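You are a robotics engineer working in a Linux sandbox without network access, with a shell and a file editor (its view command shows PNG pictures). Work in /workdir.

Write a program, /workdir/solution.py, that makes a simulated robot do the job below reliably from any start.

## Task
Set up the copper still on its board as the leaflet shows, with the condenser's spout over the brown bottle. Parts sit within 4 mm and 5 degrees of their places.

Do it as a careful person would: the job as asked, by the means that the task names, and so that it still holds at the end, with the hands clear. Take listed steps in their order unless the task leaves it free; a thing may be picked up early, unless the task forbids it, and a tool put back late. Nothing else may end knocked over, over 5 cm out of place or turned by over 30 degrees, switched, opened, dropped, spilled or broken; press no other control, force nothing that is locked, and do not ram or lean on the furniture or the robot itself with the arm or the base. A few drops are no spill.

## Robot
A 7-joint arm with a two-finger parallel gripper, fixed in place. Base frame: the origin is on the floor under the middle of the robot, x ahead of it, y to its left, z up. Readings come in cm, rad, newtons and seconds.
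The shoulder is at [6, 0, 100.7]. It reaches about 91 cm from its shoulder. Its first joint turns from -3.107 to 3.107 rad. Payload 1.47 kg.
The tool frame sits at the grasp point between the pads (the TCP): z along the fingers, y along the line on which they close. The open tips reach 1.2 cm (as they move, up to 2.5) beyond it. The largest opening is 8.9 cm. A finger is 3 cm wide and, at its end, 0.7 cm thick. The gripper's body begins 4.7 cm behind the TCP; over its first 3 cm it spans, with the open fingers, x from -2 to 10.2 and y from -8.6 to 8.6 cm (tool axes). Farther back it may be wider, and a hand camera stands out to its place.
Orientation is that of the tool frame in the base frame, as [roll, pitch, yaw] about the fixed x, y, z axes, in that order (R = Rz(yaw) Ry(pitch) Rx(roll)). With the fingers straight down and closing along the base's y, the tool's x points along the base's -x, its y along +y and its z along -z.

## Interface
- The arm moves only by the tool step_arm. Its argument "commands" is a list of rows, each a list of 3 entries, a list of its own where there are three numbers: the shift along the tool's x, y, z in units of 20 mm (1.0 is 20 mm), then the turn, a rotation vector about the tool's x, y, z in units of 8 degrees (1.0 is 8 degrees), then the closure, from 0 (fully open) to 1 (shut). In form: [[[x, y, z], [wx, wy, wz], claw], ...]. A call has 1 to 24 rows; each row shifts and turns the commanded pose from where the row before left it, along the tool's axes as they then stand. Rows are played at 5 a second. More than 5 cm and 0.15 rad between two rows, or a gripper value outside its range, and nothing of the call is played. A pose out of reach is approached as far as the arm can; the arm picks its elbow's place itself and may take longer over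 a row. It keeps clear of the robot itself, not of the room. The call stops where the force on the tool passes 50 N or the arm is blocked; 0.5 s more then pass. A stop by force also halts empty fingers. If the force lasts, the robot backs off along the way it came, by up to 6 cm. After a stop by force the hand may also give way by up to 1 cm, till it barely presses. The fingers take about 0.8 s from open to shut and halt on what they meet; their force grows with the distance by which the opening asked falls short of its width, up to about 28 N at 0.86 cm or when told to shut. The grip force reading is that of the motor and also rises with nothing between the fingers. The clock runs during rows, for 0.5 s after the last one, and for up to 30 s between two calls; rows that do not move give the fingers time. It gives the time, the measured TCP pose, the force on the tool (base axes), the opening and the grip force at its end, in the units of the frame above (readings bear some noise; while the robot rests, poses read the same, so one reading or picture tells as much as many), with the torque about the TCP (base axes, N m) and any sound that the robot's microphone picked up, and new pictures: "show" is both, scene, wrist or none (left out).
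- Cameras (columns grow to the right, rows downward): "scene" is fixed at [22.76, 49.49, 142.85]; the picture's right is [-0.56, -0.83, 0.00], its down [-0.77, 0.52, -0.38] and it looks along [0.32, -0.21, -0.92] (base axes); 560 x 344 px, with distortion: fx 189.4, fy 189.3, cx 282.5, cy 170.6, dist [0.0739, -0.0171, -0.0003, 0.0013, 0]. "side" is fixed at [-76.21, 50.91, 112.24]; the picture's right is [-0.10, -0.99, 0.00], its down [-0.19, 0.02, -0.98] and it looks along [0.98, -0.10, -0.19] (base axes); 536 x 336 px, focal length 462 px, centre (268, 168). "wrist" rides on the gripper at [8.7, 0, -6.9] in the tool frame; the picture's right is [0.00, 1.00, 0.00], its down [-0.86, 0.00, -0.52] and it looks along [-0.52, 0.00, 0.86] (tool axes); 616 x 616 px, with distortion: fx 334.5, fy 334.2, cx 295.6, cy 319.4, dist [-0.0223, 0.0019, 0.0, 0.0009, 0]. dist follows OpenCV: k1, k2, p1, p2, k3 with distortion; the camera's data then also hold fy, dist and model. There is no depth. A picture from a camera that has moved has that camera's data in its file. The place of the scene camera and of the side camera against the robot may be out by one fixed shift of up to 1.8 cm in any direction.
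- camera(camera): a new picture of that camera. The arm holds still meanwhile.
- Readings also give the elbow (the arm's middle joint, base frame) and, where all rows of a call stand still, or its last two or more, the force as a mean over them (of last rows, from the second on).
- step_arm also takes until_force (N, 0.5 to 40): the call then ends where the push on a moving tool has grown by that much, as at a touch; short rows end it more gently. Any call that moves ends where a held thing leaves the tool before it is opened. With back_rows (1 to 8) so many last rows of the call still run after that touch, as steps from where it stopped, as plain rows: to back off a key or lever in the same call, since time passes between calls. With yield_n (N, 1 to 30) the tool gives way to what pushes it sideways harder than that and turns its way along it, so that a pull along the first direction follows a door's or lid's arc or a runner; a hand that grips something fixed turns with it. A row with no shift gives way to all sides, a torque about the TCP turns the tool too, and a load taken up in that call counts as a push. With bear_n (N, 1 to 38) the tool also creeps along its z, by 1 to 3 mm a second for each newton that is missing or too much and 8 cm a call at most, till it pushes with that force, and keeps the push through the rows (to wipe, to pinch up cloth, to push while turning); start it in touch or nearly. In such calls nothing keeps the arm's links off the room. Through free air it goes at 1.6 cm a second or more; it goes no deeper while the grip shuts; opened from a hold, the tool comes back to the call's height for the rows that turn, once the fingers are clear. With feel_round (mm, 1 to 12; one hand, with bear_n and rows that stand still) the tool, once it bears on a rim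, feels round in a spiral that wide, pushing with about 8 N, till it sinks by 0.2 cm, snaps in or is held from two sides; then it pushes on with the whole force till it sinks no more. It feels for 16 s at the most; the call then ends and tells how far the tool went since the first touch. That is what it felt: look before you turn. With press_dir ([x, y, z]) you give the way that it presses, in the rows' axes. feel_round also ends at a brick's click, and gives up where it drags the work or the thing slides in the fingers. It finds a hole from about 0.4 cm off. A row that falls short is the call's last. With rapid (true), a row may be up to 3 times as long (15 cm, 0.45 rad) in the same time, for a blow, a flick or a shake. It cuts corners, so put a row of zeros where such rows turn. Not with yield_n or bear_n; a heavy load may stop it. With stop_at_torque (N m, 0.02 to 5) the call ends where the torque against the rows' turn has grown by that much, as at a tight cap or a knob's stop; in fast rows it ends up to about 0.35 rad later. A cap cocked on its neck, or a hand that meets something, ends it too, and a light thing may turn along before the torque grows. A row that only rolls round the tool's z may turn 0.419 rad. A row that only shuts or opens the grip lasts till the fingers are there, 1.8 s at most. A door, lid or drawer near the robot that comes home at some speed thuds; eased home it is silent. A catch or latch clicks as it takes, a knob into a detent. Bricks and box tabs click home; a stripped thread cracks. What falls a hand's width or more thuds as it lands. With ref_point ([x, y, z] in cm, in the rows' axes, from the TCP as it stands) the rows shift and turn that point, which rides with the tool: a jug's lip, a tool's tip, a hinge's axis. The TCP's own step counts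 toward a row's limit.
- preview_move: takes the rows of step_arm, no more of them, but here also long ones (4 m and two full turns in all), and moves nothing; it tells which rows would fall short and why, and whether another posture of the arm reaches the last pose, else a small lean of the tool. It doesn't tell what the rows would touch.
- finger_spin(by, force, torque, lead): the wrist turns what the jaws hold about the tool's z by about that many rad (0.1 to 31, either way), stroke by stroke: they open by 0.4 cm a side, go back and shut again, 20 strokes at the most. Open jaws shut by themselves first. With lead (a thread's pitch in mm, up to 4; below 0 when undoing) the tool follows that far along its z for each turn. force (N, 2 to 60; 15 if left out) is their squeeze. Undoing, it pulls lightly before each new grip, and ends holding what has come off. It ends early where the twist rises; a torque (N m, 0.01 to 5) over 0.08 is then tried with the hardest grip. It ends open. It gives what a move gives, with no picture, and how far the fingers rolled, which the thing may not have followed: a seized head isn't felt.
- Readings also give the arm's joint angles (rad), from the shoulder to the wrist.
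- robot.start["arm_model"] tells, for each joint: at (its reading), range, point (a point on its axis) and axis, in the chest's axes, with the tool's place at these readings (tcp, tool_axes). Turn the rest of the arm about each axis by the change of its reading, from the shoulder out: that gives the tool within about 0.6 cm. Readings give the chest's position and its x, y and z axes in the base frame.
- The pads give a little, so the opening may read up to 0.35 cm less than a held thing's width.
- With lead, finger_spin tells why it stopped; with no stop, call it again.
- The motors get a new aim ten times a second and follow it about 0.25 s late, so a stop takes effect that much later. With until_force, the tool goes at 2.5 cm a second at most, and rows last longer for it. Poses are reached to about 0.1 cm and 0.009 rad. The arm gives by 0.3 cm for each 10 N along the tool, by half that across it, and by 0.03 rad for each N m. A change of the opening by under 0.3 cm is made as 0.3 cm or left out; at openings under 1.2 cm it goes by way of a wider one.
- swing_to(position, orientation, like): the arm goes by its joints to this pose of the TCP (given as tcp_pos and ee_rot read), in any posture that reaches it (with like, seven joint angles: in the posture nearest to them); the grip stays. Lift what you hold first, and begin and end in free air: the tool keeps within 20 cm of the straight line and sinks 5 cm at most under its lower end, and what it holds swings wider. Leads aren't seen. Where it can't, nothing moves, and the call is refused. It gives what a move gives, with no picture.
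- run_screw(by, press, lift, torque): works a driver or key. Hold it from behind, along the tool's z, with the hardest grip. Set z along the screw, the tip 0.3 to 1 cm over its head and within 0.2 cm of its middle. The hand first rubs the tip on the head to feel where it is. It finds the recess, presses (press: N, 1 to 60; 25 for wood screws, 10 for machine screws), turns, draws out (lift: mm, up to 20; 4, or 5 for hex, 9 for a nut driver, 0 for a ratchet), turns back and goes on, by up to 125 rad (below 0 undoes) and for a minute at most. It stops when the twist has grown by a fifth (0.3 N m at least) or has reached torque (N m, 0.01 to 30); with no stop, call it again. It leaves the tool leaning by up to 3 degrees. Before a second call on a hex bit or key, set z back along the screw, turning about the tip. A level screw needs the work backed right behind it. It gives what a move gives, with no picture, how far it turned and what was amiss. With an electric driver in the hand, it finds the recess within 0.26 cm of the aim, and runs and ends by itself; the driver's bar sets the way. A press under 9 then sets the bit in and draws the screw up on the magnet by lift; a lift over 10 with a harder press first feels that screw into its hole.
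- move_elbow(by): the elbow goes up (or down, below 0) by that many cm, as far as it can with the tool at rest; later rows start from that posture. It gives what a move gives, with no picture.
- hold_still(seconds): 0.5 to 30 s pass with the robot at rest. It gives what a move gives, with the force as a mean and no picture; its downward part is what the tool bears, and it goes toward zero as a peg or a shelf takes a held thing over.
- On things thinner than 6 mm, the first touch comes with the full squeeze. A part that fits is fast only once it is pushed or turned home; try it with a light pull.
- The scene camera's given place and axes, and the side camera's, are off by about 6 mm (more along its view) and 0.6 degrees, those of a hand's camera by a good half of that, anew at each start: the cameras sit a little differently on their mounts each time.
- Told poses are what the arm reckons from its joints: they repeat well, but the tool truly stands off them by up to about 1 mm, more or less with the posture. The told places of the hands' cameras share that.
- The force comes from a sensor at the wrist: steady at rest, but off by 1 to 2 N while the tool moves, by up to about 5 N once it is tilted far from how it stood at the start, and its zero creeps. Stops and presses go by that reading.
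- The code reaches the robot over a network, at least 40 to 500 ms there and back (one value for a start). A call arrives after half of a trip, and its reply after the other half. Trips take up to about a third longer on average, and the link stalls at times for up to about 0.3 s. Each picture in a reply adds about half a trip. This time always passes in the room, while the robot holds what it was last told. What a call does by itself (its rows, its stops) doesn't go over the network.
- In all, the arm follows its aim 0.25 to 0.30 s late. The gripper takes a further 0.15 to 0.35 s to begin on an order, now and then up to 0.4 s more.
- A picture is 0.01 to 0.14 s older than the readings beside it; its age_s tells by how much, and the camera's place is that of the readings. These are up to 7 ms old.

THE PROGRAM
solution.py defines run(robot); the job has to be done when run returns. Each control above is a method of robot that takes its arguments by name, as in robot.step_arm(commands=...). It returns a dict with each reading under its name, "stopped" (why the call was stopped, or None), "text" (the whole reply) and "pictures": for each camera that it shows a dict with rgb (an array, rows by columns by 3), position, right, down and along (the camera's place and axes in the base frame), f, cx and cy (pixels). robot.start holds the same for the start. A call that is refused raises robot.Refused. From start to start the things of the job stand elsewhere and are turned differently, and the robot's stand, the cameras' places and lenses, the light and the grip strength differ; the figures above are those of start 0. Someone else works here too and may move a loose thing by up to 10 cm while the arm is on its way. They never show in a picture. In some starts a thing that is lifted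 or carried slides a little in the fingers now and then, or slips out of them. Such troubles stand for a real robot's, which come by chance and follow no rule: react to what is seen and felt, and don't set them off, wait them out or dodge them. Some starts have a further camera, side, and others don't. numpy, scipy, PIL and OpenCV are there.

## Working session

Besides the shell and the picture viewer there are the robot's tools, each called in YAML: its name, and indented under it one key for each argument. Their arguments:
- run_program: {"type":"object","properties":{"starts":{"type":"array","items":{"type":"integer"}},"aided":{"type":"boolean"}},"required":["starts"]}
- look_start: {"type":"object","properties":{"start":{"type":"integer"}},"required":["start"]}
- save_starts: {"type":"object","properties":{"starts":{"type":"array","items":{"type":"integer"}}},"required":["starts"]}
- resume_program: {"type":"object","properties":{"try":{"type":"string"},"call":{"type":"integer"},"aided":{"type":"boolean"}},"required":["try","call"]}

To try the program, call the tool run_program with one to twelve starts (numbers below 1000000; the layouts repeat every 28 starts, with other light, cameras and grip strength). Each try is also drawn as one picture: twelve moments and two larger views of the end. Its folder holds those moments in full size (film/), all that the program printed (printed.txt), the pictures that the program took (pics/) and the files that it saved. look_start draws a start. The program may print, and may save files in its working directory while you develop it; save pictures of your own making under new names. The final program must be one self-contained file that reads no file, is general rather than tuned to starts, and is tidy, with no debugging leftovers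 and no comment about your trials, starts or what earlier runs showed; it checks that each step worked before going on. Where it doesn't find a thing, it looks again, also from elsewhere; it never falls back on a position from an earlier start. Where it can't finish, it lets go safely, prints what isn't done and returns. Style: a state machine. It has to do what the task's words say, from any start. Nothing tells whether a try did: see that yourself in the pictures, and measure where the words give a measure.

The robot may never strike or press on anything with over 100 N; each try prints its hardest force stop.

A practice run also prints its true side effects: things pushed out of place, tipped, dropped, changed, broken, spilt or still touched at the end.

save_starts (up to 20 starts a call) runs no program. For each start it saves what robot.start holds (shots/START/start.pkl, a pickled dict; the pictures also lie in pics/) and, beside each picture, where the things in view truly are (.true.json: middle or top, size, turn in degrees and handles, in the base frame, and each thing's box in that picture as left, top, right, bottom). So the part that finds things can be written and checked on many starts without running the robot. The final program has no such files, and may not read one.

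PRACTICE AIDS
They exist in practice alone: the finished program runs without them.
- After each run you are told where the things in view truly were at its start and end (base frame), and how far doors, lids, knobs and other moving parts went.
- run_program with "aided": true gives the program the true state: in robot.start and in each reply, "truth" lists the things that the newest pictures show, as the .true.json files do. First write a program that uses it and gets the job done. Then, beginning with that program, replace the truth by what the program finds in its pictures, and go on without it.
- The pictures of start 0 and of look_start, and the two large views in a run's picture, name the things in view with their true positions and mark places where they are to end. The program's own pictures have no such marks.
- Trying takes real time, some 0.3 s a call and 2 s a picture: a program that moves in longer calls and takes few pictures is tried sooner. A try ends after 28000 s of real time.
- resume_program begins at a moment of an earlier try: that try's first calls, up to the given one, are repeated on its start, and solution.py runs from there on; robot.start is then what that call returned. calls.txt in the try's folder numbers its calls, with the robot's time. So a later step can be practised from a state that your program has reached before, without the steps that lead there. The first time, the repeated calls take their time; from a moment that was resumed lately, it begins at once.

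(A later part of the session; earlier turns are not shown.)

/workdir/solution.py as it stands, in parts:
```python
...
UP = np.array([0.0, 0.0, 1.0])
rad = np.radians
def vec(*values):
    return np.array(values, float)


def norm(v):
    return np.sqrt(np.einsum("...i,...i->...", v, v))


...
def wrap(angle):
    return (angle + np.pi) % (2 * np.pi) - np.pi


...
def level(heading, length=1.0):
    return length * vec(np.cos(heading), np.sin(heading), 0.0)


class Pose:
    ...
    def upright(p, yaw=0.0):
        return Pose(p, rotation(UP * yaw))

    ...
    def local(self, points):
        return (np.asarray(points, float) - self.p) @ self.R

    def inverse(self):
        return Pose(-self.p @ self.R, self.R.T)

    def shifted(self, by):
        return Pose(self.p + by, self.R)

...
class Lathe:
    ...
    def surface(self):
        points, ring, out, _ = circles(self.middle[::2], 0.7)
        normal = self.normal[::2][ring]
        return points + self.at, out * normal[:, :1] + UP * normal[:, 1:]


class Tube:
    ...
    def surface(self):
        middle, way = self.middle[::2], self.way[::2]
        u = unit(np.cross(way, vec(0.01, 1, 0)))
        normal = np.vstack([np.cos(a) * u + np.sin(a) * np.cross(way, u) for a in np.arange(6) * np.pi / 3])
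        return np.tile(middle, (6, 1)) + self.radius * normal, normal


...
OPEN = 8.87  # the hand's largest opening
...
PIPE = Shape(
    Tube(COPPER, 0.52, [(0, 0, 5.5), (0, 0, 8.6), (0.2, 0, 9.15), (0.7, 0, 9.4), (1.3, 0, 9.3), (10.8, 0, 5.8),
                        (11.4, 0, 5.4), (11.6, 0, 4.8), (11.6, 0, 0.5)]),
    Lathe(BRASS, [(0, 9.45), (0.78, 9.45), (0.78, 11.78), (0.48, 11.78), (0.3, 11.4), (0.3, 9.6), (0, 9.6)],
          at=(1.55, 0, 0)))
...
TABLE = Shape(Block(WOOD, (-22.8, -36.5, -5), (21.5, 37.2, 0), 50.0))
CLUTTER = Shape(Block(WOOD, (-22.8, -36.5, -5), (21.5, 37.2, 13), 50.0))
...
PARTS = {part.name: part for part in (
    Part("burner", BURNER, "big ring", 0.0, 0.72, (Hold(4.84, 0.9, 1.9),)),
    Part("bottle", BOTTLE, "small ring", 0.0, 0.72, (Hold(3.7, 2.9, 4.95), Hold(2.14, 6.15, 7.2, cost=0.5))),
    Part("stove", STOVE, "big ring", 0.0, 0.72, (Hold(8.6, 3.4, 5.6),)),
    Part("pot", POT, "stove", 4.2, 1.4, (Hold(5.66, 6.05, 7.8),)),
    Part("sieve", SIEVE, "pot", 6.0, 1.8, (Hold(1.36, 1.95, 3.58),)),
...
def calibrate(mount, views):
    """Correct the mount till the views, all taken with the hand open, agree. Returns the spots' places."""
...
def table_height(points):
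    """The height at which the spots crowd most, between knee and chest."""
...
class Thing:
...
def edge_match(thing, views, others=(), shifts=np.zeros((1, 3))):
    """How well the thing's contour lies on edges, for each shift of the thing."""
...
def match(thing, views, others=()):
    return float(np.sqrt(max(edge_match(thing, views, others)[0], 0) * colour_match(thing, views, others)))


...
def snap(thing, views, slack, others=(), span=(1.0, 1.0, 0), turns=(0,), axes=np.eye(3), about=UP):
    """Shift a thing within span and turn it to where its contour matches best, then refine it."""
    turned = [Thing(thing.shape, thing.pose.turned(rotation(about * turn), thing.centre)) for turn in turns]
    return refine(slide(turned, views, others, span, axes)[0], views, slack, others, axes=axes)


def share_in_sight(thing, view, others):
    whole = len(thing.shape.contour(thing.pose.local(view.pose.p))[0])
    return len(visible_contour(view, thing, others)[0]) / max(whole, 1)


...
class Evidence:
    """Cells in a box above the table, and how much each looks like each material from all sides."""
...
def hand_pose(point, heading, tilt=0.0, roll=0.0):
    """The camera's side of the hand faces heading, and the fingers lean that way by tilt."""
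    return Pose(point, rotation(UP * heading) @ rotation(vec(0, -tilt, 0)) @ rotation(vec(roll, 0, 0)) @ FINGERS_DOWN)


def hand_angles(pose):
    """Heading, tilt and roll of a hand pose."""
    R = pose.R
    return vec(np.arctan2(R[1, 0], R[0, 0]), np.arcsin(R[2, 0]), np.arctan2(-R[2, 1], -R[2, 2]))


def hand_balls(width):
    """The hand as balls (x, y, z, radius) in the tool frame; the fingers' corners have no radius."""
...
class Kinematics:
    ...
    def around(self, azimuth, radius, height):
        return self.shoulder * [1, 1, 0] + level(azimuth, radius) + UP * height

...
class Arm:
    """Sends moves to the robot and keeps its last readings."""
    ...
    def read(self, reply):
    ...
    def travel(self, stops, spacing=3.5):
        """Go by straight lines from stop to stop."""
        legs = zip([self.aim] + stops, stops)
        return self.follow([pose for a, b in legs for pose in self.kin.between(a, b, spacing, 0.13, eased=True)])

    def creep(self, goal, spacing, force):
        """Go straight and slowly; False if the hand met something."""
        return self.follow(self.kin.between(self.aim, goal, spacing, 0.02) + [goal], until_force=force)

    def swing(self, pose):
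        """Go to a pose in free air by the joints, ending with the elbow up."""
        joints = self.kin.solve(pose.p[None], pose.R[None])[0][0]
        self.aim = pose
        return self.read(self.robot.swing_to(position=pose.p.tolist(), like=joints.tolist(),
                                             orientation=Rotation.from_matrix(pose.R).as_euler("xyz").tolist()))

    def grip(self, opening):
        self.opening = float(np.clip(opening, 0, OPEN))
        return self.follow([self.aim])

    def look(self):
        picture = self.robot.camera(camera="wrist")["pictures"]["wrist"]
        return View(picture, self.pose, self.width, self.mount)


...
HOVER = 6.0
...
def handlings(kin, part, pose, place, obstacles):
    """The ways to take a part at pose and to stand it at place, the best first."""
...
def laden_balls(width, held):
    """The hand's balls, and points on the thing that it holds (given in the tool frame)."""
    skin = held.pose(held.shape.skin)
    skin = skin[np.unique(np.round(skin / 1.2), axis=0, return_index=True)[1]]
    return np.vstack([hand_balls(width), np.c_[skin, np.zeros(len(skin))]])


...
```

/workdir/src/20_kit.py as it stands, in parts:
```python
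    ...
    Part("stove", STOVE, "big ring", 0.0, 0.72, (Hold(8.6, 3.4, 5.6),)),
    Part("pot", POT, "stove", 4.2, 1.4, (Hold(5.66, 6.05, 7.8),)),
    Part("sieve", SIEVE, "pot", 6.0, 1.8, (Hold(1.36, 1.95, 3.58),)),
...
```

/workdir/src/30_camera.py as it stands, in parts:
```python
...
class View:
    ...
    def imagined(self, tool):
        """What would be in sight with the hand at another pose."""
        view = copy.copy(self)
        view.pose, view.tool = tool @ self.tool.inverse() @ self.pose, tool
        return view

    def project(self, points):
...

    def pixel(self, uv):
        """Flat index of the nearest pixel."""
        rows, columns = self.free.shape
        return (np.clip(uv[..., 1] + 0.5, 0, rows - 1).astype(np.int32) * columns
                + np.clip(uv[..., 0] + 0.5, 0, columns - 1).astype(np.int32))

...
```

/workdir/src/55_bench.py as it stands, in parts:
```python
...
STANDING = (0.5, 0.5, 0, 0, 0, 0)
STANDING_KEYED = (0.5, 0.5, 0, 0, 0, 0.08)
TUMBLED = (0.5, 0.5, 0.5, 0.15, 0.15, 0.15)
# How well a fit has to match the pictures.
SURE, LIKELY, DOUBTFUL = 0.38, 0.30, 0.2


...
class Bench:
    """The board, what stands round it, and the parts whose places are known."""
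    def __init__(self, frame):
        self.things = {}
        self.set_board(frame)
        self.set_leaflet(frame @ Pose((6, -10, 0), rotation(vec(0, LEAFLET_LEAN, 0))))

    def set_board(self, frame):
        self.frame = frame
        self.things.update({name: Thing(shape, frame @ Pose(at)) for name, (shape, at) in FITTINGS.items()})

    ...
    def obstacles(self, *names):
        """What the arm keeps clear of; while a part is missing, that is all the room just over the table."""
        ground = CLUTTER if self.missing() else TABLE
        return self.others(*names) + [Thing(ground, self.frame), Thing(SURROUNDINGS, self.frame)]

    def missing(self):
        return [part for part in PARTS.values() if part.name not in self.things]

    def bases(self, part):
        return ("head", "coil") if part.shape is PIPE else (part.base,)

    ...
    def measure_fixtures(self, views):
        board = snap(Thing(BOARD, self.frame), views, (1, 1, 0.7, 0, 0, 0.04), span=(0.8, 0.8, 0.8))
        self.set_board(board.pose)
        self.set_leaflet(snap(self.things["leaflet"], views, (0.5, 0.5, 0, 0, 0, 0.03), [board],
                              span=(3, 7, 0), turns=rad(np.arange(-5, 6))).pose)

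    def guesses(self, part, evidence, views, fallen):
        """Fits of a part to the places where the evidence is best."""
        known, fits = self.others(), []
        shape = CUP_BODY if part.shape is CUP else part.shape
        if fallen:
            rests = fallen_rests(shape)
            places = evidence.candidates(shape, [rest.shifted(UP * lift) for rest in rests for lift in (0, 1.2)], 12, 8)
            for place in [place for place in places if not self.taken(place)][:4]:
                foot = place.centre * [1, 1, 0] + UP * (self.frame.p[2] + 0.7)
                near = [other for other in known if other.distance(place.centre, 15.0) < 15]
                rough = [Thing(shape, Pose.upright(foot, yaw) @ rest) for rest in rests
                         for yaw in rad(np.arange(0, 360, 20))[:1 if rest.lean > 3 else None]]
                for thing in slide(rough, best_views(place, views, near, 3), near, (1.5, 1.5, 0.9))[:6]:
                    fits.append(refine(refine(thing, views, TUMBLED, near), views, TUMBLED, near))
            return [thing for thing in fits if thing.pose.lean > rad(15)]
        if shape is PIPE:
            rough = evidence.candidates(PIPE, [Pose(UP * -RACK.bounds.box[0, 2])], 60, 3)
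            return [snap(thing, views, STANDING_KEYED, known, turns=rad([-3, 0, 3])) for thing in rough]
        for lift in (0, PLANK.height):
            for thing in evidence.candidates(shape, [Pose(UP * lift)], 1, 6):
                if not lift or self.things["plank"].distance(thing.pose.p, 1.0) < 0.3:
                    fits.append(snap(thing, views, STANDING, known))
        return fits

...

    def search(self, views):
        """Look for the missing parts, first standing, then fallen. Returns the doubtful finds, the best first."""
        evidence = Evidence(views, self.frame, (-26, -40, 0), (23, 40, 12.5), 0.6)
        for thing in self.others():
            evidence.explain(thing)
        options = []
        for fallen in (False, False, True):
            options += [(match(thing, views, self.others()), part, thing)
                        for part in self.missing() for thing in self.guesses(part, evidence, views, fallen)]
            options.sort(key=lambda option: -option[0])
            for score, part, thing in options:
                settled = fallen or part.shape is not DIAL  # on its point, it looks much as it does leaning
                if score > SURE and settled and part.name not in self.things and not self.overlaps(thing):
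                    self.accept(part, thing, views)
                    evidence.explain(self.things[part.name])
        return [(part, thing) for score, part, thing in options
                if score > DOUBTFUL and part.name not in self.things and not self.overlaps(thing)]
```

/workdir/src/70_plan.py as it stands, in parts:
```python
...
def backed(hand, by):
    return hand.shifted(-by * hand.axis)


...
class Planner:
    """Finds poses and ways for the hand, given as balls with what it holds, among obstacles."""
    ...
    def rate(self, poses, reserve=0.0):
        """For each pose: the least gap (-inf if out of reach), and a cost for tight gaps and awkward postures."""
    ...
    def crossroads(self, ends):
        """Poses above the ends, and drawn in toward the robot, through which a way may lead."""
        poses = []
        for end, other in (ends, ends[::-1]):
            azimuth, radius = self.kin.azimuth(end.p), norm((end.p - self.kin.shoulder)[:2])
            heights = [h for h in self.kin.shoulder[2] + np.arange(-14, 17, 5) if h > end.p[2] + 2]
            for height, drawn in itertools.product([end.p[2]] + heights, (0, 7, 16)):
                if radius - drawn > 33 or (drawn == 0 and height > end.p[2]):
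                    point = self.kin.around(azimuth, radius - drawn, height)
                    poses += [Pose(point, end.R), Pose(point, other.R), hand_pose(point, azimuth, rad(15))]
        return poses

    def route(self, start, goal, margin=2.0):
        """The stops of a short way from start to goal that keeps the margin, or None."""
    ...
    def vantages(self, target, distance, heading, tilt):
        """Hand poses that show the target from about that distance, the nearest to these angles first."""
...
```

```bash
cd /workdir; python - <<'E'
s=open('src/55_bench.py').read()
s=s.replace('''        self.things = {}
        self.set_board(frame)''','''        self.things = {}
        self.cluttered = True  # whether unknown things may stand on the table
        self.set_board(frame)''')
s=s.replace('''        """What the arm keeps clear of; while a part is missing, that is all the room just over the table."""
        ground = CLUTTER if self.missing() else TABLE
''','''        ground = CLUTTER if self.cluttered else TABLE
''')
s=s.replace('''SURE, LIKELY, DOUBTFUL = 0.38, 0.30, 0.2
''','''SURE, LIKELY, DOUBTFUL = 0.38, 0.28, 0.2
''')
s=s.replace('''TUMBLED = (0.5, 0.5, 0.5, 0.15, 0.15, 0.15)
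''','''TUMBLED = (0.5, 0.5, 0.5, 0.15, 0.15, 0.15)
IN_HAND = (0.3, 0.02, 0.3, 0.01, 0.06, 0.01)
''')
s=s.replace('''    def guesses(''','''    def refitted(self, name, views, span=0.5):
        """The known thing fitted to new views, or None if they don't show it near its place."""
        thing, others = self.things[name], self.others(name)
        keyed = name in PARTS and PARTS[name].keyed
        slack = TUMBLED if thing.pose.lean > rad(8) else STANDING_KEYED if keyed else STANDING
        fit = snap(thing, views, slack, others, (span, span, 0))
        return fit if match(fit, views, others) > DOUBTFUL else None

    def gone(self, names, view):
        """Those of the things that the view should show but doesn't."""
        return [name for name in names if name in self.things
                and share_in_sight(self.things[name], view, self.others(name)) > 0.7
                and not self.refitted(name, [view])]

    def guesses(''')
open('src/55_bench.py','w').write(s)
s=open('src/70_plan.py').read()
s=s.replace('''            for height, drawn in itertools.product(''','''            poses += [backed(end, by) for by in (4, 8, 14)] + [end.shifted(UP * by) for by in (3, 7)]
            for height, drawn in itertools.product(''')
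open('src/70_plan.py','w').write(s)
E
cat > src/80_job.py <<'E'


# ---------------------------------------------------------------------------
# The job
# ---------------------------------------------------------------------------

# Where to look for the board from: turns of the arm about its shoulder, round after round.
LOOKOUTS = rad([[-5, 25, 55], [70, 40, 10], [-20, -45, -70], [85, 110, 135]])
# Where to look for the parts: x and y in the board's frame, the hand's heading against the board, its tilt.
SURVEYS = ([(-8, -24, -60, 30), (-4, -24, 20, 20), (-12, 0, 0, 15), (-2, 0, 70, 30),
            (6, 22, 50, 35), (-8, 24, -30, 20), (4, 12, -50, 30)],
           [(10, 26, 0, 40), (-10, 26, 60, 20), (-12, 10, -60, 20), (0, -4, 0, 40),
            (-12, -10, 60, 20), (0, -18, -30, 40), (-8, -30, -20, 10)])
# Sideways shifts (cm) with which to try again where a part lands on a rim.
NUDGES = [vec(0, 0, 0)] + [level(angle, size) for size in (0.15, 0.3) for angle in rad([0, 180, 90, 270])]
TOUCH = 4.0  # N


class Job:
    """A state machine: each state is a method that does one step, checks it and returns the next state."""

    def __init__(self, robot):
        self.arm = Arm(robot)
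        self.bench = None
        self.placed = []
        self.part = self.handling = None
        self.held = None  # the thing in the fingers, in the tool frame
        self.views = []
        self.lost = []  # where parts were last seen
        self.tries = Counter()
        self.problem = None

    def run(self):
        state = self.find_board
        while state:
            try:
                state = state()
            except Exception as error:
                state = self.fail(f"{type(error).__name__} in {state.__name__}: {error}") if not self.problem else None

    # Helpers

    def fail(self, problem):
        self.problem = problem
        return self.give_up

    def again(self, what, limit):
        """Count a try; False once there have been too many."""
        self.tries[what] += 1
        return self.tries[what] <= limit

    def planner(self):
        if self.held:
            return Planner(self.arm.kin, laden_balls(self.arm.width, self.held), self.bench.obstacles())
        return Planner(self.arm.kin, hand_balls(self.arm.opening), self.bench.obstacles())

    def go(self, *goals):
        """Go to the first of the goals to which there is a free way."""
        planner = self.planner()
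        for margin, goal in itertools.product((2.0, 0.8), goals):
            way = planner.route(self.arm.aim, goal, margin)
            if way:
                return self.arm.travel(way)
        return False

    def look_at(self, target, distance, heading, tilt):
        """A list with a picture of the target, empty if the hand finds no place to take it from."""
        return [self.arm.look()] if self.go(*self.planner().vantages(target, distance, heading, tilt)[:4]) else []

    def look_round(self, target, distance):
        bearing = self.arm.kin.azimuth(target)
        return sum((self.look_at(target, distance, bearing + rad(turn), rad(tilt))
                    for turn, tilt in ((-70, 5), (0, 45), (70, 5))), [])

    def loose(self):
        return [name for name in PARTS if name not in self.placed]

    def lose(self, names):
        self.lost += [self.bench.things.pop(name).centre for name in names]
        return self.look_again

    def held_thing(self, hand):
        return Thing(self.held.shape, hand @ self.held.pose)

    # Finding things

    def find_board(self):
        arm, kin = self.arm, self.arm.kin
        if not self.again("board", len(LOOKOUTS)):
            return self.fail("the board is nowhere to be seen")
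        high = kin.shoulder[2] + 17
        arm.travel([arm.aim.shifted(UP * max(high - arm.aim.p[2], 0))])
        turns = LOOKOUTS[self.tries["board"] - 1]
        for turn in sorted(turns, reverse=bool(kin.azimuth(arm.aim.p) > turns[1])):
            arm.swing(hand_pose(kin.around(turn, 44, high), turn, rad(31)))
            self.views.append(arm.look())
        height = table_height(calibrate(arm.mount, self.views))
        frame = height and find_board(self.views, height, kin.around(turns[1], 45, 0))
        if not frame:
            return self.find_board
        self.bench = Bench(frame)
        return self.survey

    def survey(self):
        bench, first = self.bench, not self.tries["survey"]
        stops = SURVEYS[self.tries["survey"] % len(SURVEYS)]
        self.tries["survey"] += 1
        bench.cluttered, views = True, []
        self.arm.grip(OPEN)
        if (bench.frame.local(self.arm.aim.p)[1] > 0) != (stops[0][1] > 0):
            stops = stops[::-1]
        for x, y, heading, tilt in stops:
            views += self.look_at(bench.frame((x, y, 3)), 34, bench.frame.yaw + rad(heading), rad(tilt))
        if first:
            calibrate(self.arm.mount, self.views + views)
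            bench.measure_fixtures(self.views + views)
        self.views = views
        return self.identify

    def look_again(self):
        """Look round the places where parts were last seen."""
        if not self.again("lost", 12):
            return self.fail("parts keep getting lost")
        self.bench.cluttered = True
        self.go(backed(self.arm.aim, 3))
        self.arm.grip(OPEN)
        self.views = sum((self.look_round(place, 32) for place in self.lost[:3]), [])
        self.lost = []
        return self.identify

    def identify(self):
        """Find the missing parts in the last pictures, and look closely at the doubtful ones."""
        bench, seen = self.bench, []
        for part, thing in bench.search(self.views):
            if part.name not in bench.things and len(seen) < 4 and all(norm(thing.centre - p) > 3 for p in seen):
                seen.append(thing.centre)
                bench.search(self.look_round(thing.centre, 25), LIKELY, thing.centre)
        if bench.missing() and self.again(("missing", bench.missing()[0].name), 2):
            return self.survey
        bench.cluttered, self.views = False, []
        return self.choose

    # Moving a part

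    def choose(self):
        bench = self.bench
        if not self.loose():
            return self.inspect
        part = self.part = PARTS[self.loose()[0]]
        if part.name not in bench.things:
            return self.fail(f"the {part.name} is nowhere to be seen")
        if not self.again(part.name, 8):
            return self.fail(f"the {part.name} doesn't get to its place")
        options = handlings(self.arm.kin, part, bench.things[part.name].pose, bench.place(part),
                            bench.obstacles(part.name))
        if not options:
            return self.fail(f"the hand has no room to take the {part.name}")
        self.handling = options[0]
        return self.approach

    def approach(self):
        """Come near in two steps, and see each time that the part and its neighbours are where they were."""
        arm, bench, name, handling = self.arm, self.bench, self.part.name, self.handling
        arm.opening = handling.hold.opening
        heading, tilt, _ = hand_angles(bench.things[name].pose @ handling.hand)
        views = self.look_at(bench.things[name].centre, 27, heading + rad(30), tilt)
        gone = bench.gone(self.loose(), views[0]) if views else []
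        if gone:
            return self.lose(gone)
        if not self.go(backed(bench.things[name].pose @ handling.hand, HOVER)):
            return self.choose
        views.append(arm.look())
        fit = bench.refitted(name, views[-1:]) and bench.refitted(name, views)
        if not fit:
            return self.lose([name])
        bench.things[name] = fit
        return self.grasp

    def grasp(self):
        arm, hold, thing = self.arm, self.handling.hold, self.bench.things[self.part.name]
        hand = thing.pose @ self.handling.hand
        if arm.travel([backed(hand, HOVER - 1)]) and arm.creep(hand, 0.4, TOUCH):
            arm.grip(hold.width + 0.5)
            arm.grip(hold.width - 1.1)
            if abs(arm.width - hold.width + 0.1) < 0.45:
                pose = arm.pose.inverse() @ self.bench.things.pop(self.part.name).pose
                self.held = Thing(thing.shape, pose.shifted(-vec(0, pose((hold.out, 0, hold.low))[1], 0)))
                return self.lift
        arm.grip(hold.opening)
        arm.travel([backed(hand, HOVER)])
        return self.lose([self.part.name])

    def lift(self):
        rise = 2.4 if self.part.shape is PIPE else 0.8
        self.arm.creep(self.arm.aim.shifted(UP * rise), 0.4, 20)
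        return self.carry if self.holding() else self.dropped

    def holding(self):
        return abs(self.arm.width - self.handling.hold.width + 0.1) < 0.6

    def dropped(self):
        self.lost.append(self.held_thing(self.arm.pose).centre * [1, 1, 0] + UP * self.bench.frame.p[2])
        self.held = None
        return self.look_again

    def seated_hand(self):
        """The hand's pose when what it holds sits in its place."""
        place = self.bench.place(self.part)
        yaw = place.yaw if self.part.keyed else self.handling.goal.yaw
        return Pose.upright(place.p, yaw) @ self.held.pose.inverse()

    def peeks(self, view, side):
        """Poses to one side of the part's place from which its base shows past it, the best first."""
        bench, planner = self.bench, self.planner()
        hover = planner.hover(self.seated_hand(), self.part.depth + 2)
        heading = hand_angles(hover)[0]
        poses = [hover.shifted(level(heading, -back) + level(heading + np.pi / 2, side * aside) + UP * up)
                 for back in (-3, 1, 5, 9) for aside in (3, 7) for up in (0, 4)]
        poses = [pose for pose, gap in zip(poses, planner.rate(poses, 0.3)[0]) if gap > 1.2]

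        def worth(pose):
            shares = [share_in_sight(bench.things[name], view.imagined(pose), bench.others(name) + [self.held_thing(pose)])
                      for name in bench.bases(self.part)]
            return min(shares) - 0.02 * norm(pose.p - hover.p)
        return sorted(poses, key=worth, reverse=True)

    def carry(self):
        """Bring the part near its place, and take a picture of it and its base from either side."""
        first, self.views = self.arm.look(), []
        for side in (-1, 1):
            arrived = self.go(*self.peeks(first, side)[:3])
            if not self.holding():
                return self.dropped
            if arrived:
                self.views.append(self.arm.look())
        return self.align if self.views else self.fail(f"there is no way to carry the {self.part.name} to its place")

    def align(self):
        """Measure how the part sits in the fingers and where its base stands."""
        bench = self.bench
        riding = [view.imagined(Pose()) for view in self.views]
        fit = snap(self.held, riding, IN_HAND, span=(0.8, 0, 0.8), turns=rad([-8, -4, 0, 4, 8]), about=vec(0, 1, 0))
        if edge_match(fit, riding)[0] > 1.5 * edge_match(self.held, riding)[0]:
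            self.held = fit
        for view in self.views:
            view.cover(self.held_thing(view.tool))
        for name in bench.bases(self.part):
            fit = bench.refitted(name, self.views)
            if not fit:
                return self.fail(f"the {name} is not in its place")
            bench.things[name] = fit
        return self.seat

    def seat(self):
        """Lower the part till it bears. It is seated if it has gone in by its depth."""
        arm, depth, hand = self.arm, self.part.depth, self.seated_hand()
        hover = self.planner().hover(hand, depth + 2)
        if self.go(hover):
            for nudge in NUDGES:
                aim = hand.shifted(nudge)
                arm.travel([aim.shifted(UP * (depth + 0.5))], 1.2)
                arm.creep(aim.shifted(UP * -0.4), 0.12, TOUCH)
                if not self.holding():
                    return self.dropped
                if arm.pose.p[2] - hand.p[2] < 0.35:
                    return self.release
            arm.travel([hover])
        if not self.holding():
            return self.dropped
        return self.carry if self.again(("seat", self.part.name), 2) else self.fail(f"the {self.part.name} won't go in")

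    def release(self):
        arm = self.arm
        thing = self.held_thing(arm.pose)
        self.bench.things[self.part.name] = Thing(thing.shape, Pose.upright(thing.pose.p, thing.pose.yaw))
        arm.grip(self.handling.hold.opening)
        self.held = None
        arm.travel([backed(arm.aim, HOVER)], 1.5)
        return self.check

    def check(self):
        bench, name = self.bench, self.part.name
        fit = bench.refitted(name, [self.arm.look()])
        if not fit or norm((fit.pose.p - bench.place(self.part).p)[:2]) > 0.4:
            return self.lose([name])
        bench.things[name] = fit
        self.placed.append(name)
        return self.choose

    # Ending

    def inspect(self):
        return self.withdraw

    def give_up(self):
        print(f"Not done: {', '.join(self.loose())}. Reason: {self.problem}.")
        return None

    def withdraw(self):
        kin = self.arm.kin
        azimuth = kin.azimuth(self.bench.frame.p)
        self.go(hand_pose(kin.around(azimuth, 34, kin.shoulder[2] + 15), azimuth, rad(10)))
        return None
E
cat > src/90_run.py <<'E'


def run(robot):
    Job(robot).run()
E
python - <<'E'
s=open('/workdir/src/30_camera.py').read()
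s=s.replace('''    def pixel(self, uv):''','''    def cover(self, thing):
        """Leave out the pixels that a held thing takes up."""
        free = self.free.astype(np.uint8)
        for solid in thing.shape.solids:
            uv = self.project(thing.pose(solid.surface()[0])).astype(np.int32)
            for patch in [uv[i:i + 1] for i in range(len(uv))] if isinstance(solid, Tube) else [uv]:
                cv2.fillConvexPoly(free, cv2.convexHull(patch), 0)
                cv2.polylines(free, [cv2.convexHull(patch)], True, 0, 24 if len(patch) == 1 else 10)
        self.free = free.astype(bool)
        self.maps.pop("edges", None)

    def pixel(self, uv):''')
open('/workdir/src/30_camera.py','w').write(s)
s=open('/workdir/src/55_bench.py').read()
s=s.replace('''    def search(self, views):
        """Look for the missing parts, first standing, then fallen. Returns the doubtful finds, the best first."""
        evidence = Evidence(views, self.frame, (-26, -40, 0), (23, 40, 12.5), 0.6)
''','''    def search(self, views, needed=SURE, near=None):
        """Look for the missing parts, first standing, then fallen. Returns the doubtful finds, the best first."""
        middle, reach = (vec(-1.5, 0), vec(24.5, 40)) if near is None else (self.frame.local(near)[:2], vec(6, 6))
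        evidence = Evidence(views, self.frame, (*(middle - reach), 0), (*(middle + reach), 12.5), 0.6)
''').replace("if score > SURE and settled","if score > needed and settled")
open('/workdir/src/55_bench.py','w').write(s)
E
cat > tools/devtail.py <<'E'


# ---- development recorder (not part of the program)
import pickle, time, traceback
np.set_printoptions(precision=2, suppress=True, linewidth=200)
TRUE = dict(zip(PARTS, ['spirit burner','receiver bottle','stove ring','copper pot','herb sieve','herb column','onion head','condenser cup','cooling coil','swan neck pipe','dial thermometer']))
LOG = open('log.txt', 'w'); REC = dict(views=[], states=[], truth={}); CUR = dict(state='', job=None)
def log(*a): print(*a, file=LOG, flush=True)
def true_foot(name):
    t = REC['truth'].get(TRUE.get(name))
    if not t: return None
    c = vec(*t['centre']); c[2] = t['foot_top_z'][0]
    return c - level(rad(t['yaw']), {'cup': 2.05, 'pipe': 5.8}.get(name, 0)), t.get('tilt'), t['yaw']
class Recorder:
    def __init__(self, robot): self.robot, self.start, self.Refused, self.n = robot, robot.start, robot.Refused, 0; self.note(robot.start)
    def note(self, r):
        for t in r.get('truth') or []: REC['truth'][t['name']] = t
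    def __getattr__(self, name):
        def call(**k):
            r = getattr(self.robot, name)(**k); self.n += 1; self.note(r)
            if r.get('stopped') or 'until_force' in k or any(w in r['text'] for w in ('thud', 'click', 'sound')):
                log('    #%d %s' % (self.n, name), 'until', k.get('until_force'), np.array(r['tcp_pos']), 'F', np.array(r['wrist_force']), 'T', np.array(r['torque']), 'w', r['grip_width'], '|', str(r.get('stopped'))[:110], [l for l in r['text'].split('\n') if 'sound' in l or 'thud' in l] or '')
            if name == 'camera':
                job = CUR['job']; p = dict(r['pictures']['wrist']); p['rgb'] = None
                REC['views'].append(dict(n=self.n, pic=p, state=CUR['state'], part=job.part and job.part.name, pose=(job.arm.pose.p, job.arm.pose.R), width=job.arm.width, truth=r.get('truth'), held=job.held and (job.held.pose.p, job.held.pose.R), things=dump(job), mount=job.arm.mount.error.copy()))
            return r
        return call
def dump(job): return {n: (t.pose.p, t.pose.R) for n, t in job.bench.things.items()} if job.bench else {}
def traced(name):
    f = getattr(Job, name)
    def g(self):
        CUR['state'] = name; t = time.process_time(); before = self.held
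        try: nxt = f(self)
        except Exception: log(traceback.format_exc()); raise
        x = ''
        def err(n, pose):
            tf = true_foot(n)
            return '%s %s' % (n, '' if tf is None else 'err %s tilt %s yaw %.0f' % (pose.p - tf[0], tf[1], np.degrees(wrap(pose.yaw - rad(tf[2])))))
        p = self.part and self.part.name
        if name == 'identify': x = 'missing %s fallen %s' % ([q.name for q in self.bench.missing()], [(n, round(np.degrees(t.pose.lean))) for n, t in self.bench.things.items() if n in PARTS and t.pose.lean > .05])
        if name == 'choose' and self.handling and p in self.bench.things: x = '%s cost %.1f hand %s' % (p, self.handling.cost, np.degrees(hand_angles(self.bench.things[p].pose @ self.handling.hand)).round())
        if name in ('approach', 'check') and p in self.bench.things: x = err(p, self.bench.things[p].pose) + ' at %s' % self.bench.frame.local(self.bench.things[p].pose.p)
        if name == 'grasp': x = 'w %.2f' % self.arm.width
        if name == 'align' and self.held: x = 'refit ' * (before is not self.held) + err(p, self.arm.pose @ self.held.pose) + ' '.join(' | ' + err(n, self.bench.things[n].pose) for n in self.bench.bases(self.part) if n in self.bench.things)
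        if name == 'seat' and self.held: x = 'off %s' % (self.arm.pose.p - self.seated_hand().p)
        log('%4d %5.0fs %-9s cpu %4.1f -> %s %s' % (self.arm.robot.n, self.arm.reply['time_s'], name, time.process_time() - t, nxt and nxt.__name__, x))
        return nxt
    g.__name__ = name; setattr(Job, name, g)
for _n in STATES: hasattr(Job, _n) and traced(_n)
def run(robot):
    job = CUR['job'] = Job(Recorder(robot))
    try: job.run()
    finally:
        REC['start'] = {k: v for k, v in robot.start.items() if k != 'pictures'}; pickle.dump(REC, open('data.pkl', 'wb'))
E
cat > tools/build.sh <<'E'
#!/bin/sh
# build.sh [final]
cd /workdir
if [ "$1" = final ]; then cat src/*.py > solution.py; else
(cat src/[1-8]*.py; echo; echo 'STATES="find_board survey look_again identify choose approach grasp lift dropped carry align seat release check inspect give_up withdraw park put_down".split()'; cat tools/devtail.py) > solution.py; fi
python -m py_compile solution.py
E
chmod +x tools/build.sh; tools/build.sh
```

```text
(no output)
```

run_program:
  starts: [4]
  aided: true

```text
start 4: the program ran to its end; ended at 383 s after 167 calls; force stops 0; side effects: still pot is still touched; picture: runs/012_start4/film.png
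truly, at the start (base frame, cm): spirit burner middle [23.6, 39.1, 75.1], turned 79.0 degrees; stove ring middle [15.2, 60.5, 75.8], turned -33.0 degrees; copper pot middle [5.8, 52.3, 76.9], turned 40.0 degrees; herb sieve middle [15.2, 42.5, 74.8], turned -82.0 degrees; herb column middle [31.6, 63.5, 75.6], turned 67.0 degrees; onion head middle [21.5, 69.3, 76.6], turned -50.0 degrees; receiver bottle middle [30.4, 32.4, 76.6], turned 81.0 degrees; condenser cup middle [44.3, 13.8, 76.3], turned -74.0 degrees; cooling coil middle [49.2, 27.1, 77.5], turned -139.0 degrees; swan neck pipe middle [23.2, 30.2, 79.7], turned -45.0 degrees; dial thermometer middle [30.9, 15.9, 74.8], turned -105.0 degrees; still leaflet middle [52.1, 42.9, 87.5], turned -46.0 degrees; kettle lid middle [74.0, -1.8, 112.5], turned to -0.0 degrees (shut 0.0, open 82.0); kettle base middle [73.7, -1.6, 92.1], turned -45.0 degrees; kettle middle [75.9, -3.8, 102.4], turned -45.0 degrees; mug middle [59.4, -21.2, 95.7], turned -45.0 degrees
truly, at the end (base frame, cm): spirit burner middle [29.3, 46.2, 76.7], turned 118.0 degrees; stove ring middle [29.2, 46.1, 77.4], turned -28.0 degrees; copper pot middle [29.2, 46.2, 86.0], turned 40.0 degrees; herb sieve middle [15.2, 42.5, 74.8], turned -82.0 degrees; herb column middle [31.6, 63.5, 75.6], turned 67.0 degrees; onion head middle [21.5, 69.3, 76.6], turned -50.0 degrees; receiver bottle middle [42.1, 33.4, 78.2], turned 11.0 degrees; condenser cup middle [44.3, 13.8, 76.3], turned -74.0 degrees; cooling coil middle [49.2, 27.1, 77.5], turned -139.0 degrees; swan neck pipe middle [23.2, 30.2, 79.7], turned -45.0 degrees; dial thermometer middle [30.9, 15.9, 74.8], turned -105.0 degrees; still leaflet middle [52.1, 42.9, 87.5], turned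 -46.0 degrees
truly, parts that move: kettle lid turns from 0 (shut) to 82 (open) degrees: -0 at the start, -0 to -0 on the way, -0 at the end; kettle switch turns from 0 (shut) to 14 (open) degrees: 0 at the start, 0 to 0 on the way, 0 at the end
Not done: pot, sieve, column, head, cup, coil, pipe, thermometer. Reason: the pot won't go in.
```

```bash
cd /workdir; grep -v '|  *None' runs/012_start4/log.txt | cut -c1-190 | head -64
```

```text
   7    12s find_board cpu  2.0 -> survey 
  22    43s survey    cpu  4.6 -> identify 
  22    43s identify  cpu  9.8 -> choose missing [] fallen [('thermometer', 16)]
  22    43s choose    cpu  0.3 -> approach burner cost 2.7 hand [ 45. -15.  -0.]
  26    64s approach  cpu  0.9 -> grasp burner err [0.15 0.01 0.14] tilt 0 yaw -34 at [-8.92  6.25  0.  ]
  30    74s grasp     cpu  0.0 -> lift w 4.75
  31    75s lift      cpu  0.0 -> carry 
  36    82s carry     cpu  0.5 -> align 
  36    82s align     cpu  0.5 -> seat burner err [ 0.05 -0.08  0.16] tilt 0 yaw -34 | big ring 
    #39 step_arm until 4.0 [29.47 46.31 78.59] F [-0.2 -0.3 -1.1] T [-0.03  0.02  0.  ] w 4.75 | stopped in row 11: the force on the tool changed by as much as was asked; the commanded pose 
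  39    90s seat      cpu  0.3 -> release off [0.06 0.   0.3 ]
  41    94s release   cpu  0.0 -> check 
  42    94s check     cpu  0.2 -> choose burner err [0.2  0.24 0.44] tilt 0 yaw -33 at [0.33 7.39 1.9 ]
  42    94s choose    cpu  0.9 -> approach bottle cost 0.5 hand [35.  0. -0.]
  46   102s approach  cpu  0.9 -> grasp bottle err [ 0.11 -0.01  0.14] tilt 0 yaw -36 at [-8.88 -3.27  0.  ]
  50   112s grasp     cpu  0.0 -> lift w 3.67
  51   114s lift      cpu  0.0 -> carry 
  56   122s carry     cpu  0.5 -> align 
  56   122s align     cpu  0.4 -> seat bottle err [ 0.11 -0.11  0.16] tilt 0 yaw -36 | small ring 
    #59 step_arm until 4.0 [42.36 33.25 80.15] F [-0.3 -0.2  0.3] T [ 0.03 -0.01  0.01] w 3.67 | stopped in row 14: the force on the tool changed by as much as was asked; the commanded pose 
  59   130s seat      cpu  0.3 -> release off [0.13 0.07 0.04]
  61   134s release   cpu  0.0 -> check 
  62   134s check     cpu  0.2 -> choose bottle err [ 0.12 -0.09  0.18] tilt 0 yaw -36 at [  0.07 -10.89   1.64]
  62   134s choose    cpu  0.5 -> approach stove cost 0.1 hand [85. 10. -0.]
  67   146s approach  cpu  1.1 -> grasp stove err [0.26 0.   0.14] tilt 0 yaw 78 at [ 0.32 27.26  0.  ]
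  71   155s grasp     cpu  0.0 -> lift w 8.57
  72   157s lift      cpu  0.0 -> carry 
  77   165s carry     cpu  0.6 -> align 
  77   165s align     cpu  0.5 -> seat stove err [ 0.05 -0.04  0.1 ] tilt 0 yaw 79 | big ring 
    #80 step_arm until 4.0 [29.44 46.48 79.77] F [-0.1 -1.   0.3] T [0.08 0.01 0.01] w 8.57 | stopped in row 14: the force on the tool changed by as much as was asked; the commanded pose now
  80   176s seat      cpu  0.3 -> release off [-0.    0.1  -0.01]
  82   180s release   cpu  0.0 -> check 
  83   180s check     cpu  0.2 -> choose stove err [0.26 0.01 0.13] tilt 0 yaw 79 at [0.21 7.33 1.59]
  83   180s choose    cpu  0.7 -> approach pot cost 0.0 hand [75. 10. -0.]
  87   188s approach  cpu  0.9 -> grasp pot err [0.19 0.08 0.14] tilt 0 yaw 5 at [-12.12  28.19   0.  ]
  91   197s grasp     cpu  0.0 -> lift w 5.64
  92   198s lift      cpu  0.0 -> carry 
  97   206s carry     cpu  0.6 -> align 
  97   206s align     cpu  0.5 -> seat pot err [ 0.04 -0.02  0.19] tilt 0 yaw 5 | stove err [0.17 0.02 0.13] tilt 0 yaw 79
    #100 step_arm until 4.0 [29.37 46.2  88.08] F [ 0.1 -0.2 -1.3] T [0.02 0.05 0.02] w 5.64 | stopped in row 15: the force on the tool changed by as much as was asked; the commanded pose no
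    #102 step_arm until 4.0 [29.5 46.2 88.1] F [ 0.1 -0.3 -1.8] T [0.05 0.03 0.  ] w 5.64 | stopped in row 15: the force on the tool changed by as much as was asked; the commanded pose now l
    #104 step_arm until 4.0 [29.17 46.19 88.09] F [ 0.2 -0.3 -1.9] T [0.05 0.05 0.01] w 5.64 | stopped in row 14: the force on the tool changed by as much as was asked; the commanded pose no
    #106 step_arm until 4.0 [29.32 46.28 88.08] F [ 0.4 -0.1 -1.6] T [0.01 0.07 0.01] w 5.64 | stopped in row 15: the force on the tool changed by as much as was asked; the commanded pose no
    #108 step_arm until 4.0 [29.36 46.03 88.1 ] F [ 0.7 -0.1 -1.6] T [0.   0.11 0.02] w 5.64 | stopped in row 14: the force on the tool changed by as much as was asked; the commanded pose no
    #110 step_arm until 4.0 [29.62 46.25 88.69] F [ 0.4 -0.4 -1.8] T [0.05 0.07 0.01] w 5.64 | stopped in row 9: the force on the tool changed by as much as was asked; the commanded pose now
    #112 step_arm until 4.0 [29.09 46.18 88.54] F [ 0.7 -0.5 -1.9] T [0.04 0.09 0.01] w 5.64 | stopped in row 10: the force on the tool changed by as much as was asked; the commanded pose no
    #114 step_arm until 4.0 [29.27 46.42 88.16] F [ 0.3 -0.4 -2. ] T [0.05 0.06 0.  ] w 5.64 | stopped in row 15: the force on the tool changed by as much as was asked; the commanded pose no
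    #116 step_arm until 4.0 [29.33 45.88 88.08] F [ 0.5  0.  -1.8] T [-0.01  0.08  0.01] w 5.64 | stopped in row 15: the force on the tool changed by as much as was asked; the commanded pose
 117   259s seat      cpu  0.3 -> carry off [ 0.04 -0.01  3.42]
 122   266s carry     cpu  0.5 -> align 
 122   266s align     cpu  0.4 -> seat pot err [ 0.03 -0.04  0.25] tilt 0 yaw 5 | stove err [0.14 0.02 0.13] tilt 0 yaw 76
    #125 step_arm until 4.0 [29.28 46.14 88.08] F [ 0.3  0.  -1.8] T [0.   0.06 0.  ] w 5.64 | stopped in row 14: the force on the tool changed by as much as was asked; the commanded pose no
    #127 step_arm until 4.0 [29.47 46.09 88.09] F [ 0.2 -0.4 -2. ] T [0.05 0.04 0.  ] w 5.64 | stopped in row 15: the force on the tool changed by as much as was asked; the commanded pose no
    #129 step_arm until 4.0 [29.15 46.15 88.07] F [ 0.2 -0.9  0.4] T [0.06 0.03 0.01] w 5.64 | stopped in row 15: the force on the tool changed by as much as was asked; the commanded pose no
    #131 step_arm until 4.0 [29.33 46.25 88.09] F [ 0.4 -0.1 -1.5] T [0.01 0.08 0.01] w 5.64 | stopped in row 15: the force on the tool changed by as much as was asked; the commanded pose no
    #133 step_arm until 4.0 [29.28 45.89 88.11] F [ 0.2 -0.4 -1.6] T [0.05 0.03 0.01] w 5.64 | stopped in row 14: the force on the tool changed by as much as was asked; the commanded pose no
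    #135 step_arm until 4.0 [29.62 46.13 88.09] F [ 0.5 -0.1 -1.6] T [0.   0.08 0.03] w 5.64 | stopped in row 15: the force on the tool changed by as much as was asked; the commanded pose no
    #137 step_arm until 4.0 [28.97 46.06 88.11] F [ 0.5 -0.3 -1.8] T [0.03 0.08 0.01] w 5.64 | stopped in row 14: the force on the tool changed by as much as was asked; the commanded pose no
    #139 step_arm until 4.0 [29.31 46.34 88.07] F [ 0.6 -0.4 -1.6] T [0.05 0.1  0.01] w 5.64 | stopped in row 15: the force on the tool changed by as much as was asked; the commanded pose no
    #141 step_arm until 4.0 [29.29 45.82 88.09] F [ 0.6 -0.3 -1.7] T [0.05 0.1  0.02] w 5.64 | stopped in row 14: the force on the tool changed by as much as was asked; the commanded pose no
 142   322s seat      cpu  0.3 -> carry off [-0.01 -0.03  3.37]
 147   328s carry     cpu  0.5 -> align 
 147   328s align     cpu  0.4 -> seat pot err [0.08 0.02 0.28] tilt 1 yaw 5 | stove err [0.13 0.02 0.13] tilt 0 yaw 74
    #150 step_arm until 4.0 [29.32 46.06 88.06] F [ 0.4 -0.3 -1.7] T [0.04 0.06 0.02] w 5.64 | stopped in row 13: the force on the tool changed by as much as was asked; the commanded pose no
```

```bash
cd /workdir; sed -i 's/Part("pot", POT, "stove", 4.2, 1.4,/Part("pot", POT, "stove", 5.0, 0.6,/' src/20_kit.py
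python - <<'E'
s=open('/workdir/src/80_job.py').read()
s=s.replace("TOUCH = 4.0  # N\n","TOUCH = 4.0  # N\nSEATED = 0.35\n").replace("UP * -0.4), 0.12","UP * -SEATED), 0.12").replace("hand.p[2] < 0.35","hand.p[2] < SEATED")
open('/workdir/src/80_job.py','w').write(s)
s=open('/workdir/src/55_bench.py').read()
s=s.replace("thing.pose.lean > rad(15)]","thing.pose.lean > rad(24)]")
open('/workdir/src/55_bench.py','w').write(s)
s=open('/workdir/tools/devtail.py').read()
s=s.replace("""'|', str(r.get('stopped'))[:110],""","""'foot %.2f' % ((Pose(r['tcp_pos'], CUR['job'].arm.pose.R) @ CUR['job'].held.pose).p[2] - CUR['job'].bench.frame.p[2]) if CUR['job'].held else '', '|', str(r.get('stopped')).replace('the force on the tool changed by as much as was asked', 'touch').split(';')[0][:110],""")
s=s.replace("if r.get('stopped') or 'until_force' in k or any(","if r.get('stopped') or ('until_force' in k and CUR['state'] == 'seat') or any(")
open('/workdir/tools/devtail.py','w').write(s)
E
tools/build.sh; cat >> solution.py <<'E'
SEATED = 1.6
_check = Job.check
def check(self):
    self.arm.look(); n = self.part.name; th = self.bench.things[n]; tf = true_foot(n)
    log('LEARN', n, 'true foot', tf, 'over table %.2f' % (tf[0][2] - 73), 'in board', self.bench.frame.local(tf[0]), REC['truth'][TRUE[n]])
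    self.bench.things[n] = Thing(th.shape, Pose(th.pose.p * [1, 1, 0] + UP * (tf[0][2] - 73 + self.bench.frame.p[2]), th.pose.R))
    self.bench.things[n] = self.bench.refitted(n, [self.arm.look()]) or self.bench.things[n]
    self.placed.append(n); return self.choose
Job.check = check
E
```

```text
(no output)
```

run_program:
  starts: [4]
  aided: true

```text
start 4: the program ran to its end; ended at 524 s after 259 calls; force stops 0; side effects: none; picture: runs/013_start4/film.png
truly, at the start (base frame, cm): spirit burner middle [23.6, 39.1, 75.1], turned 79.0 degrees; stove ring middle [15.2, 60.5, 75.8], turned -33.0 degrees; copper pot middle [5.8, 52.3, 76.9], turned 40.0 degrees; herb sieve middle [15.2, 42.5, 74.8], turned -82.0 degrees; herb column middle [31.6, 63.5, 75.6], turned 67.0 degrees; onion head middle [21.5, 69.3, 76.6], turned -50.0 degrees; receiver bottle middle [30.4, 32.4, 76.6], turned 81.0 degrees; condenser cup middle [44.3, 13.8, 76.3], turned -74.0 degrees; cooling coil middle [49.2, 27.1, 77.5], turned -139.0 degrees; swan neck pipe middle [23.2, 30.2, 79.7], turned -45.0 degrees; dial thermometer middle [30.9, 15.9, 74.8], turned -105.0 degrees; still leaflet middle [52.1, 42.9, 87.5], turned -46.0 degrees; kettle lid middle [74.0, -1.8, 112.5], turned to -0.0 degrees (shut 0.0, open 82.0); kettle base middle [73.7, -1.6, 92.1], turned -45.0 degrees; kettle middle [75.9, -3.8, 102.4], turned -45.0 degrees; mug middle [59.4, -21.2, 95.7], turned -45.0 degrees
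truly, at the end (base frame, cm): spirit burner middle [29.3, 46.2, 76.7], turned 119.0 degrees; stove ring middle [29.2, 46.2, 77.4], turned -33.0 degrees; copper pot middle [29.2, 46.3, 83.3], turned 40.0 degrees; herb sieve middle [29.2, 46.3, 86.8], turned -82.0 degrees; herb column middle [29.2, 46.3, 88.8], turned 8.0 degrees; onion head middle [29.2, 46.4, 94.0], turned -100.0 degrees; receiver bottle middle [42.0, 33.3, 78.2], turned 10.0 degrees; condenser cup middle [38.8, 36.6, 86.0], turned -44.0 degrees; cooling coil middle [37.3, 38.1, 87.6], turned -139.0 degrees; swan neck pipe middle [33.3, 42.3, 96.4], turned -46.0 degrees; dial thermometer middle [30.3, 45.4, 102.1], turned -105.0 degrees; still leaflet middle [52.1, 42.9, 87.5], turned -46.0 degrees
truly, parts that move: kettle lid turns from 0 (shut) to 82 (open) degrees: -0 at the start, -0 to -0 on the way, -0 at the end; kettle switch turns from 0 (shut) to 14 (open) degrees: 0 at the start, 0 to 0 on the way, 0 at the end
```

```bash
cd /workdir; grep -E 'LEARN|#|align|identify|grasp ' runs/013_start4/log.txt | sed "s/'name.*'size'/size/; s/'foot_top_z'/z/; s/array//" | cut -c1-230 | grep -v 'grasp [a-z]' | tail -42
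```

```text
 100   205s carry     cpu  0.5 -> align 
 100   205s align     cpu  0.4 -> seat pot err [ 0.09 -0.06  0.21] tilt 0 yaw 5 | stove err [0.13 0.02 0.14] tilt 0 yaw 78
    #103 step_arm until 4.0 [29.25 46.11 88.07] F [ 0.4 -0.5 -1.8] T [0.08 0.07 0.  ] w 5.64 foot 6.45 | stopped in row 14: touch 
LEARN pot true foot (([29.2, 46.3, 79.4]), 0, 40.0) over table 6.40 in board [0.01 7.5  6.26] {size: [10.0, 10.0, 7.8], 'yaw': 40.0, 'tilt': 0, z: [79.4, 87.2]}
 115   235s grasp     cpu  0.0 -> lift w 1.37
 121   244s carry     cpu  0.6 -> align 
 121   244s align     cpu  0.5 -> seat sieve err [0.1  0.03 0.13] tilt 0 yaw 127 | pot err [ 0.13 -0.02  0.14] tilt 0 yaw 5
    #124 step_arm until 4.0 [29.28 46.18 89.88] F [0.5 0.  0.5] T [-0.01  0.1   0.  ] w 1.37 foot 12.03 | stopped in row 24: touch 
LEARN sieve true foot (([29.2, 46.3, 85. ]), 0, -82.0) over table 12.00 in board [ 0.01  7.5  11.86] {size: [4.8, 4.8, 3.7], 'yaw': -82.0, 'tilt': 0, z: [85.0, 88.7]}
 137   282s grasp     cpu  0.0 -> lift w 5.52
 143   291s carry     cpu  0.6 -> align 
 143   291s align     cpu  0.5 -> seat column err [ 0.08 -0.04  0.15] tilt 0 yaw -23 | pot err [0.11 0.05 0.14] tilt 0 yaw 5
    #146 step_arm until 4.0 [29.08 46.59 91.75] F [0.1 1.4 0.4] T [-0.18  0.02 -0.06] w 5.52 foot 13.19 | stopped in row 16: touch 
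LEARN column true foot (([29.2, 46.3, 86.2]), 0, 8.0) over table 13.20 in board [ 0.01  7.5  13.06] {size: [5.7, 5.7, 5.2], 'yaw': 8.0, 'tilt': 0, z: [86.2, 91.4]}
 158   324s grasp     cpu  0.0 -> lift w 1.87
 164   334s carry     cpu  1.0 -> align 
 164   334s align     cpu  0.4 -> seat head err [0.06 0.04 0.28] tilt 0 yaw 96 | column err [ 0.1  -0.    0.14] tilt 0 yaw -23
    #167 step_arm until 4.0 [29.25 46.12 98.99] F [ 0.4 -0.5  0.7] T [0.02 0.07 0.02] w 1.87 foot 17.48 | stopped in row 16: touch 
LEARN head true foot (([29.2, 46.4, 90.4]), 0, -100.0) over table 17.40 in board [ 0.08  7.57 17.26] {size: [6.9, 6.9, 7.2], 'yaw': -100.0, 'tilt': 0, z: [90.4, 97.6]}
 179   366s grasp     cpu  0.0 -> lift w 5.76
 185   374s carry     cpu  0.5 -> align 
 185   374s align     cpu  0.4 -> seat cup err [0.11 0.01 0.19] tilt 0 yaw -1 | stand 
    #188 step_arm until 4.0 [37.43 37.79 89.  ] F [ 0.4 -0.5  0.4] T [0.06 0.09 0.  ] w 5.76 foot 9.71 | stopped in row 16: touch 
LEARN cup true foot (([37.33, 38.02, 82.7 ]), 0, -44.0) over table 9.70 in board [-0.07 -4.1   9.56] {size: [9.9, 5.8, 6.6], 'yaw': -44.0, 'tilt': 0, z: [82.7, 89.3]}
 200   404s grasp     cpu  0.0 -> lift w 1.97
 206   413s carry     cpu  0.6 -> align 
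 206   413s align     cpu  0.4 -> seat coil err [ 0.12 -0.01  0.2 ] tilt 0 yaw -176 | cup err [0.1  0.03 0.14] tilt 0 yaw -1
    #209 step_arm until 4.0 [37.29 37.97 96.84] F [ 0.7 -0.1 -0.8] T [0.   0.12 0.01] w 1.97 foot 13.96 | None 
    #210 step_arm until 4.0 [37.29 37.97 93.85] F [ 0.8 -0.3 -1.1] T [0.05 0.12 0.02] w 1.97 foot 10.97 | None 
    #211 step_arm until 4.0 [37.29 38.02 92.99] F [ 0.9 -0.4  0.3] T [0.07 0.11 0.02] w 1.97 foot 10.11 | stopped in row 11: touch 
LEARN coil true foot (([37.3, 38.1, 83.1]), 0, -139.0) over table 10.10 in board [-0.04 -4.03  9.96] {size: [4.9, 4.9, 9.0], 'yaw': -139.0, 'tilt': 0, z: [83.1, 92.1]}
 223   454s grasp     cpu  0.0 -> lift w 1.56
 229   463s carry     cpu  0.5 -> align 
 229   463s align     cpu  0.5 -> seat pipe err [0.14 0.07 0.21] tilt 0 yaw -1 | head err [ 0.19 -0.05  0.14] tilt 0 yaw 95  | coil err [0.07 0.16 0.14] tilt 0 yaw -176
    #232 step_arm until 4.0 [ 30.33  45.13 103.55] F [ 0.5 -0.6  0.2] T [0.06 0.07 0.03] w 1.56 foot 17.45 | stopped in row 18: touch 
LEARN pipe true foot (([29.27, 46.37, 90.5 ]), 0, -46.0) over table 17.50 in board [ 0.11  7.5  17.36] {size: [12.7, 1.6, 11.8], 'yaw': -46.0, 'tilt': 0, z: [90.5, 102.3]}
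 244   494s grasp     cpu  0.0 -> lift w 3.00
 250   503s carry     cpu  0.4 -> align 
 250   503s align     cpu  0.4 -> seat thermometer err [ 0.14 -0.02  0.16] tilt 1 yaw 150 | pipe err [ 0.05 -0.01  0.14] tilt 0 yaw -0
    #253 step_arm until 4.0 [ 30.53  45.34 105.35] F [ 0.1 -1.1  3.4] T [ 0.03  0.05 -0.04] w 3.0 foot 27.29 | None 
    #254 step_arm until 4.0 [ 30.55  45.34 105.35] F [ 0.6 -1.   0.5] T [ 0.05  0.08 -0.04] w 3.0 foot 27.29 | stopped in row 4: touch 
LEARN thermometer true foot (([ 30.3,  45.4, 100.3]), 0, -105.0) over table 27.30 in board [ 0.15  6.08 27.16] {size: [3.0, 3.0, 3.7], 'yaw': -105.0, 'tilt': 0, z: [100.3, 104.0]}
```

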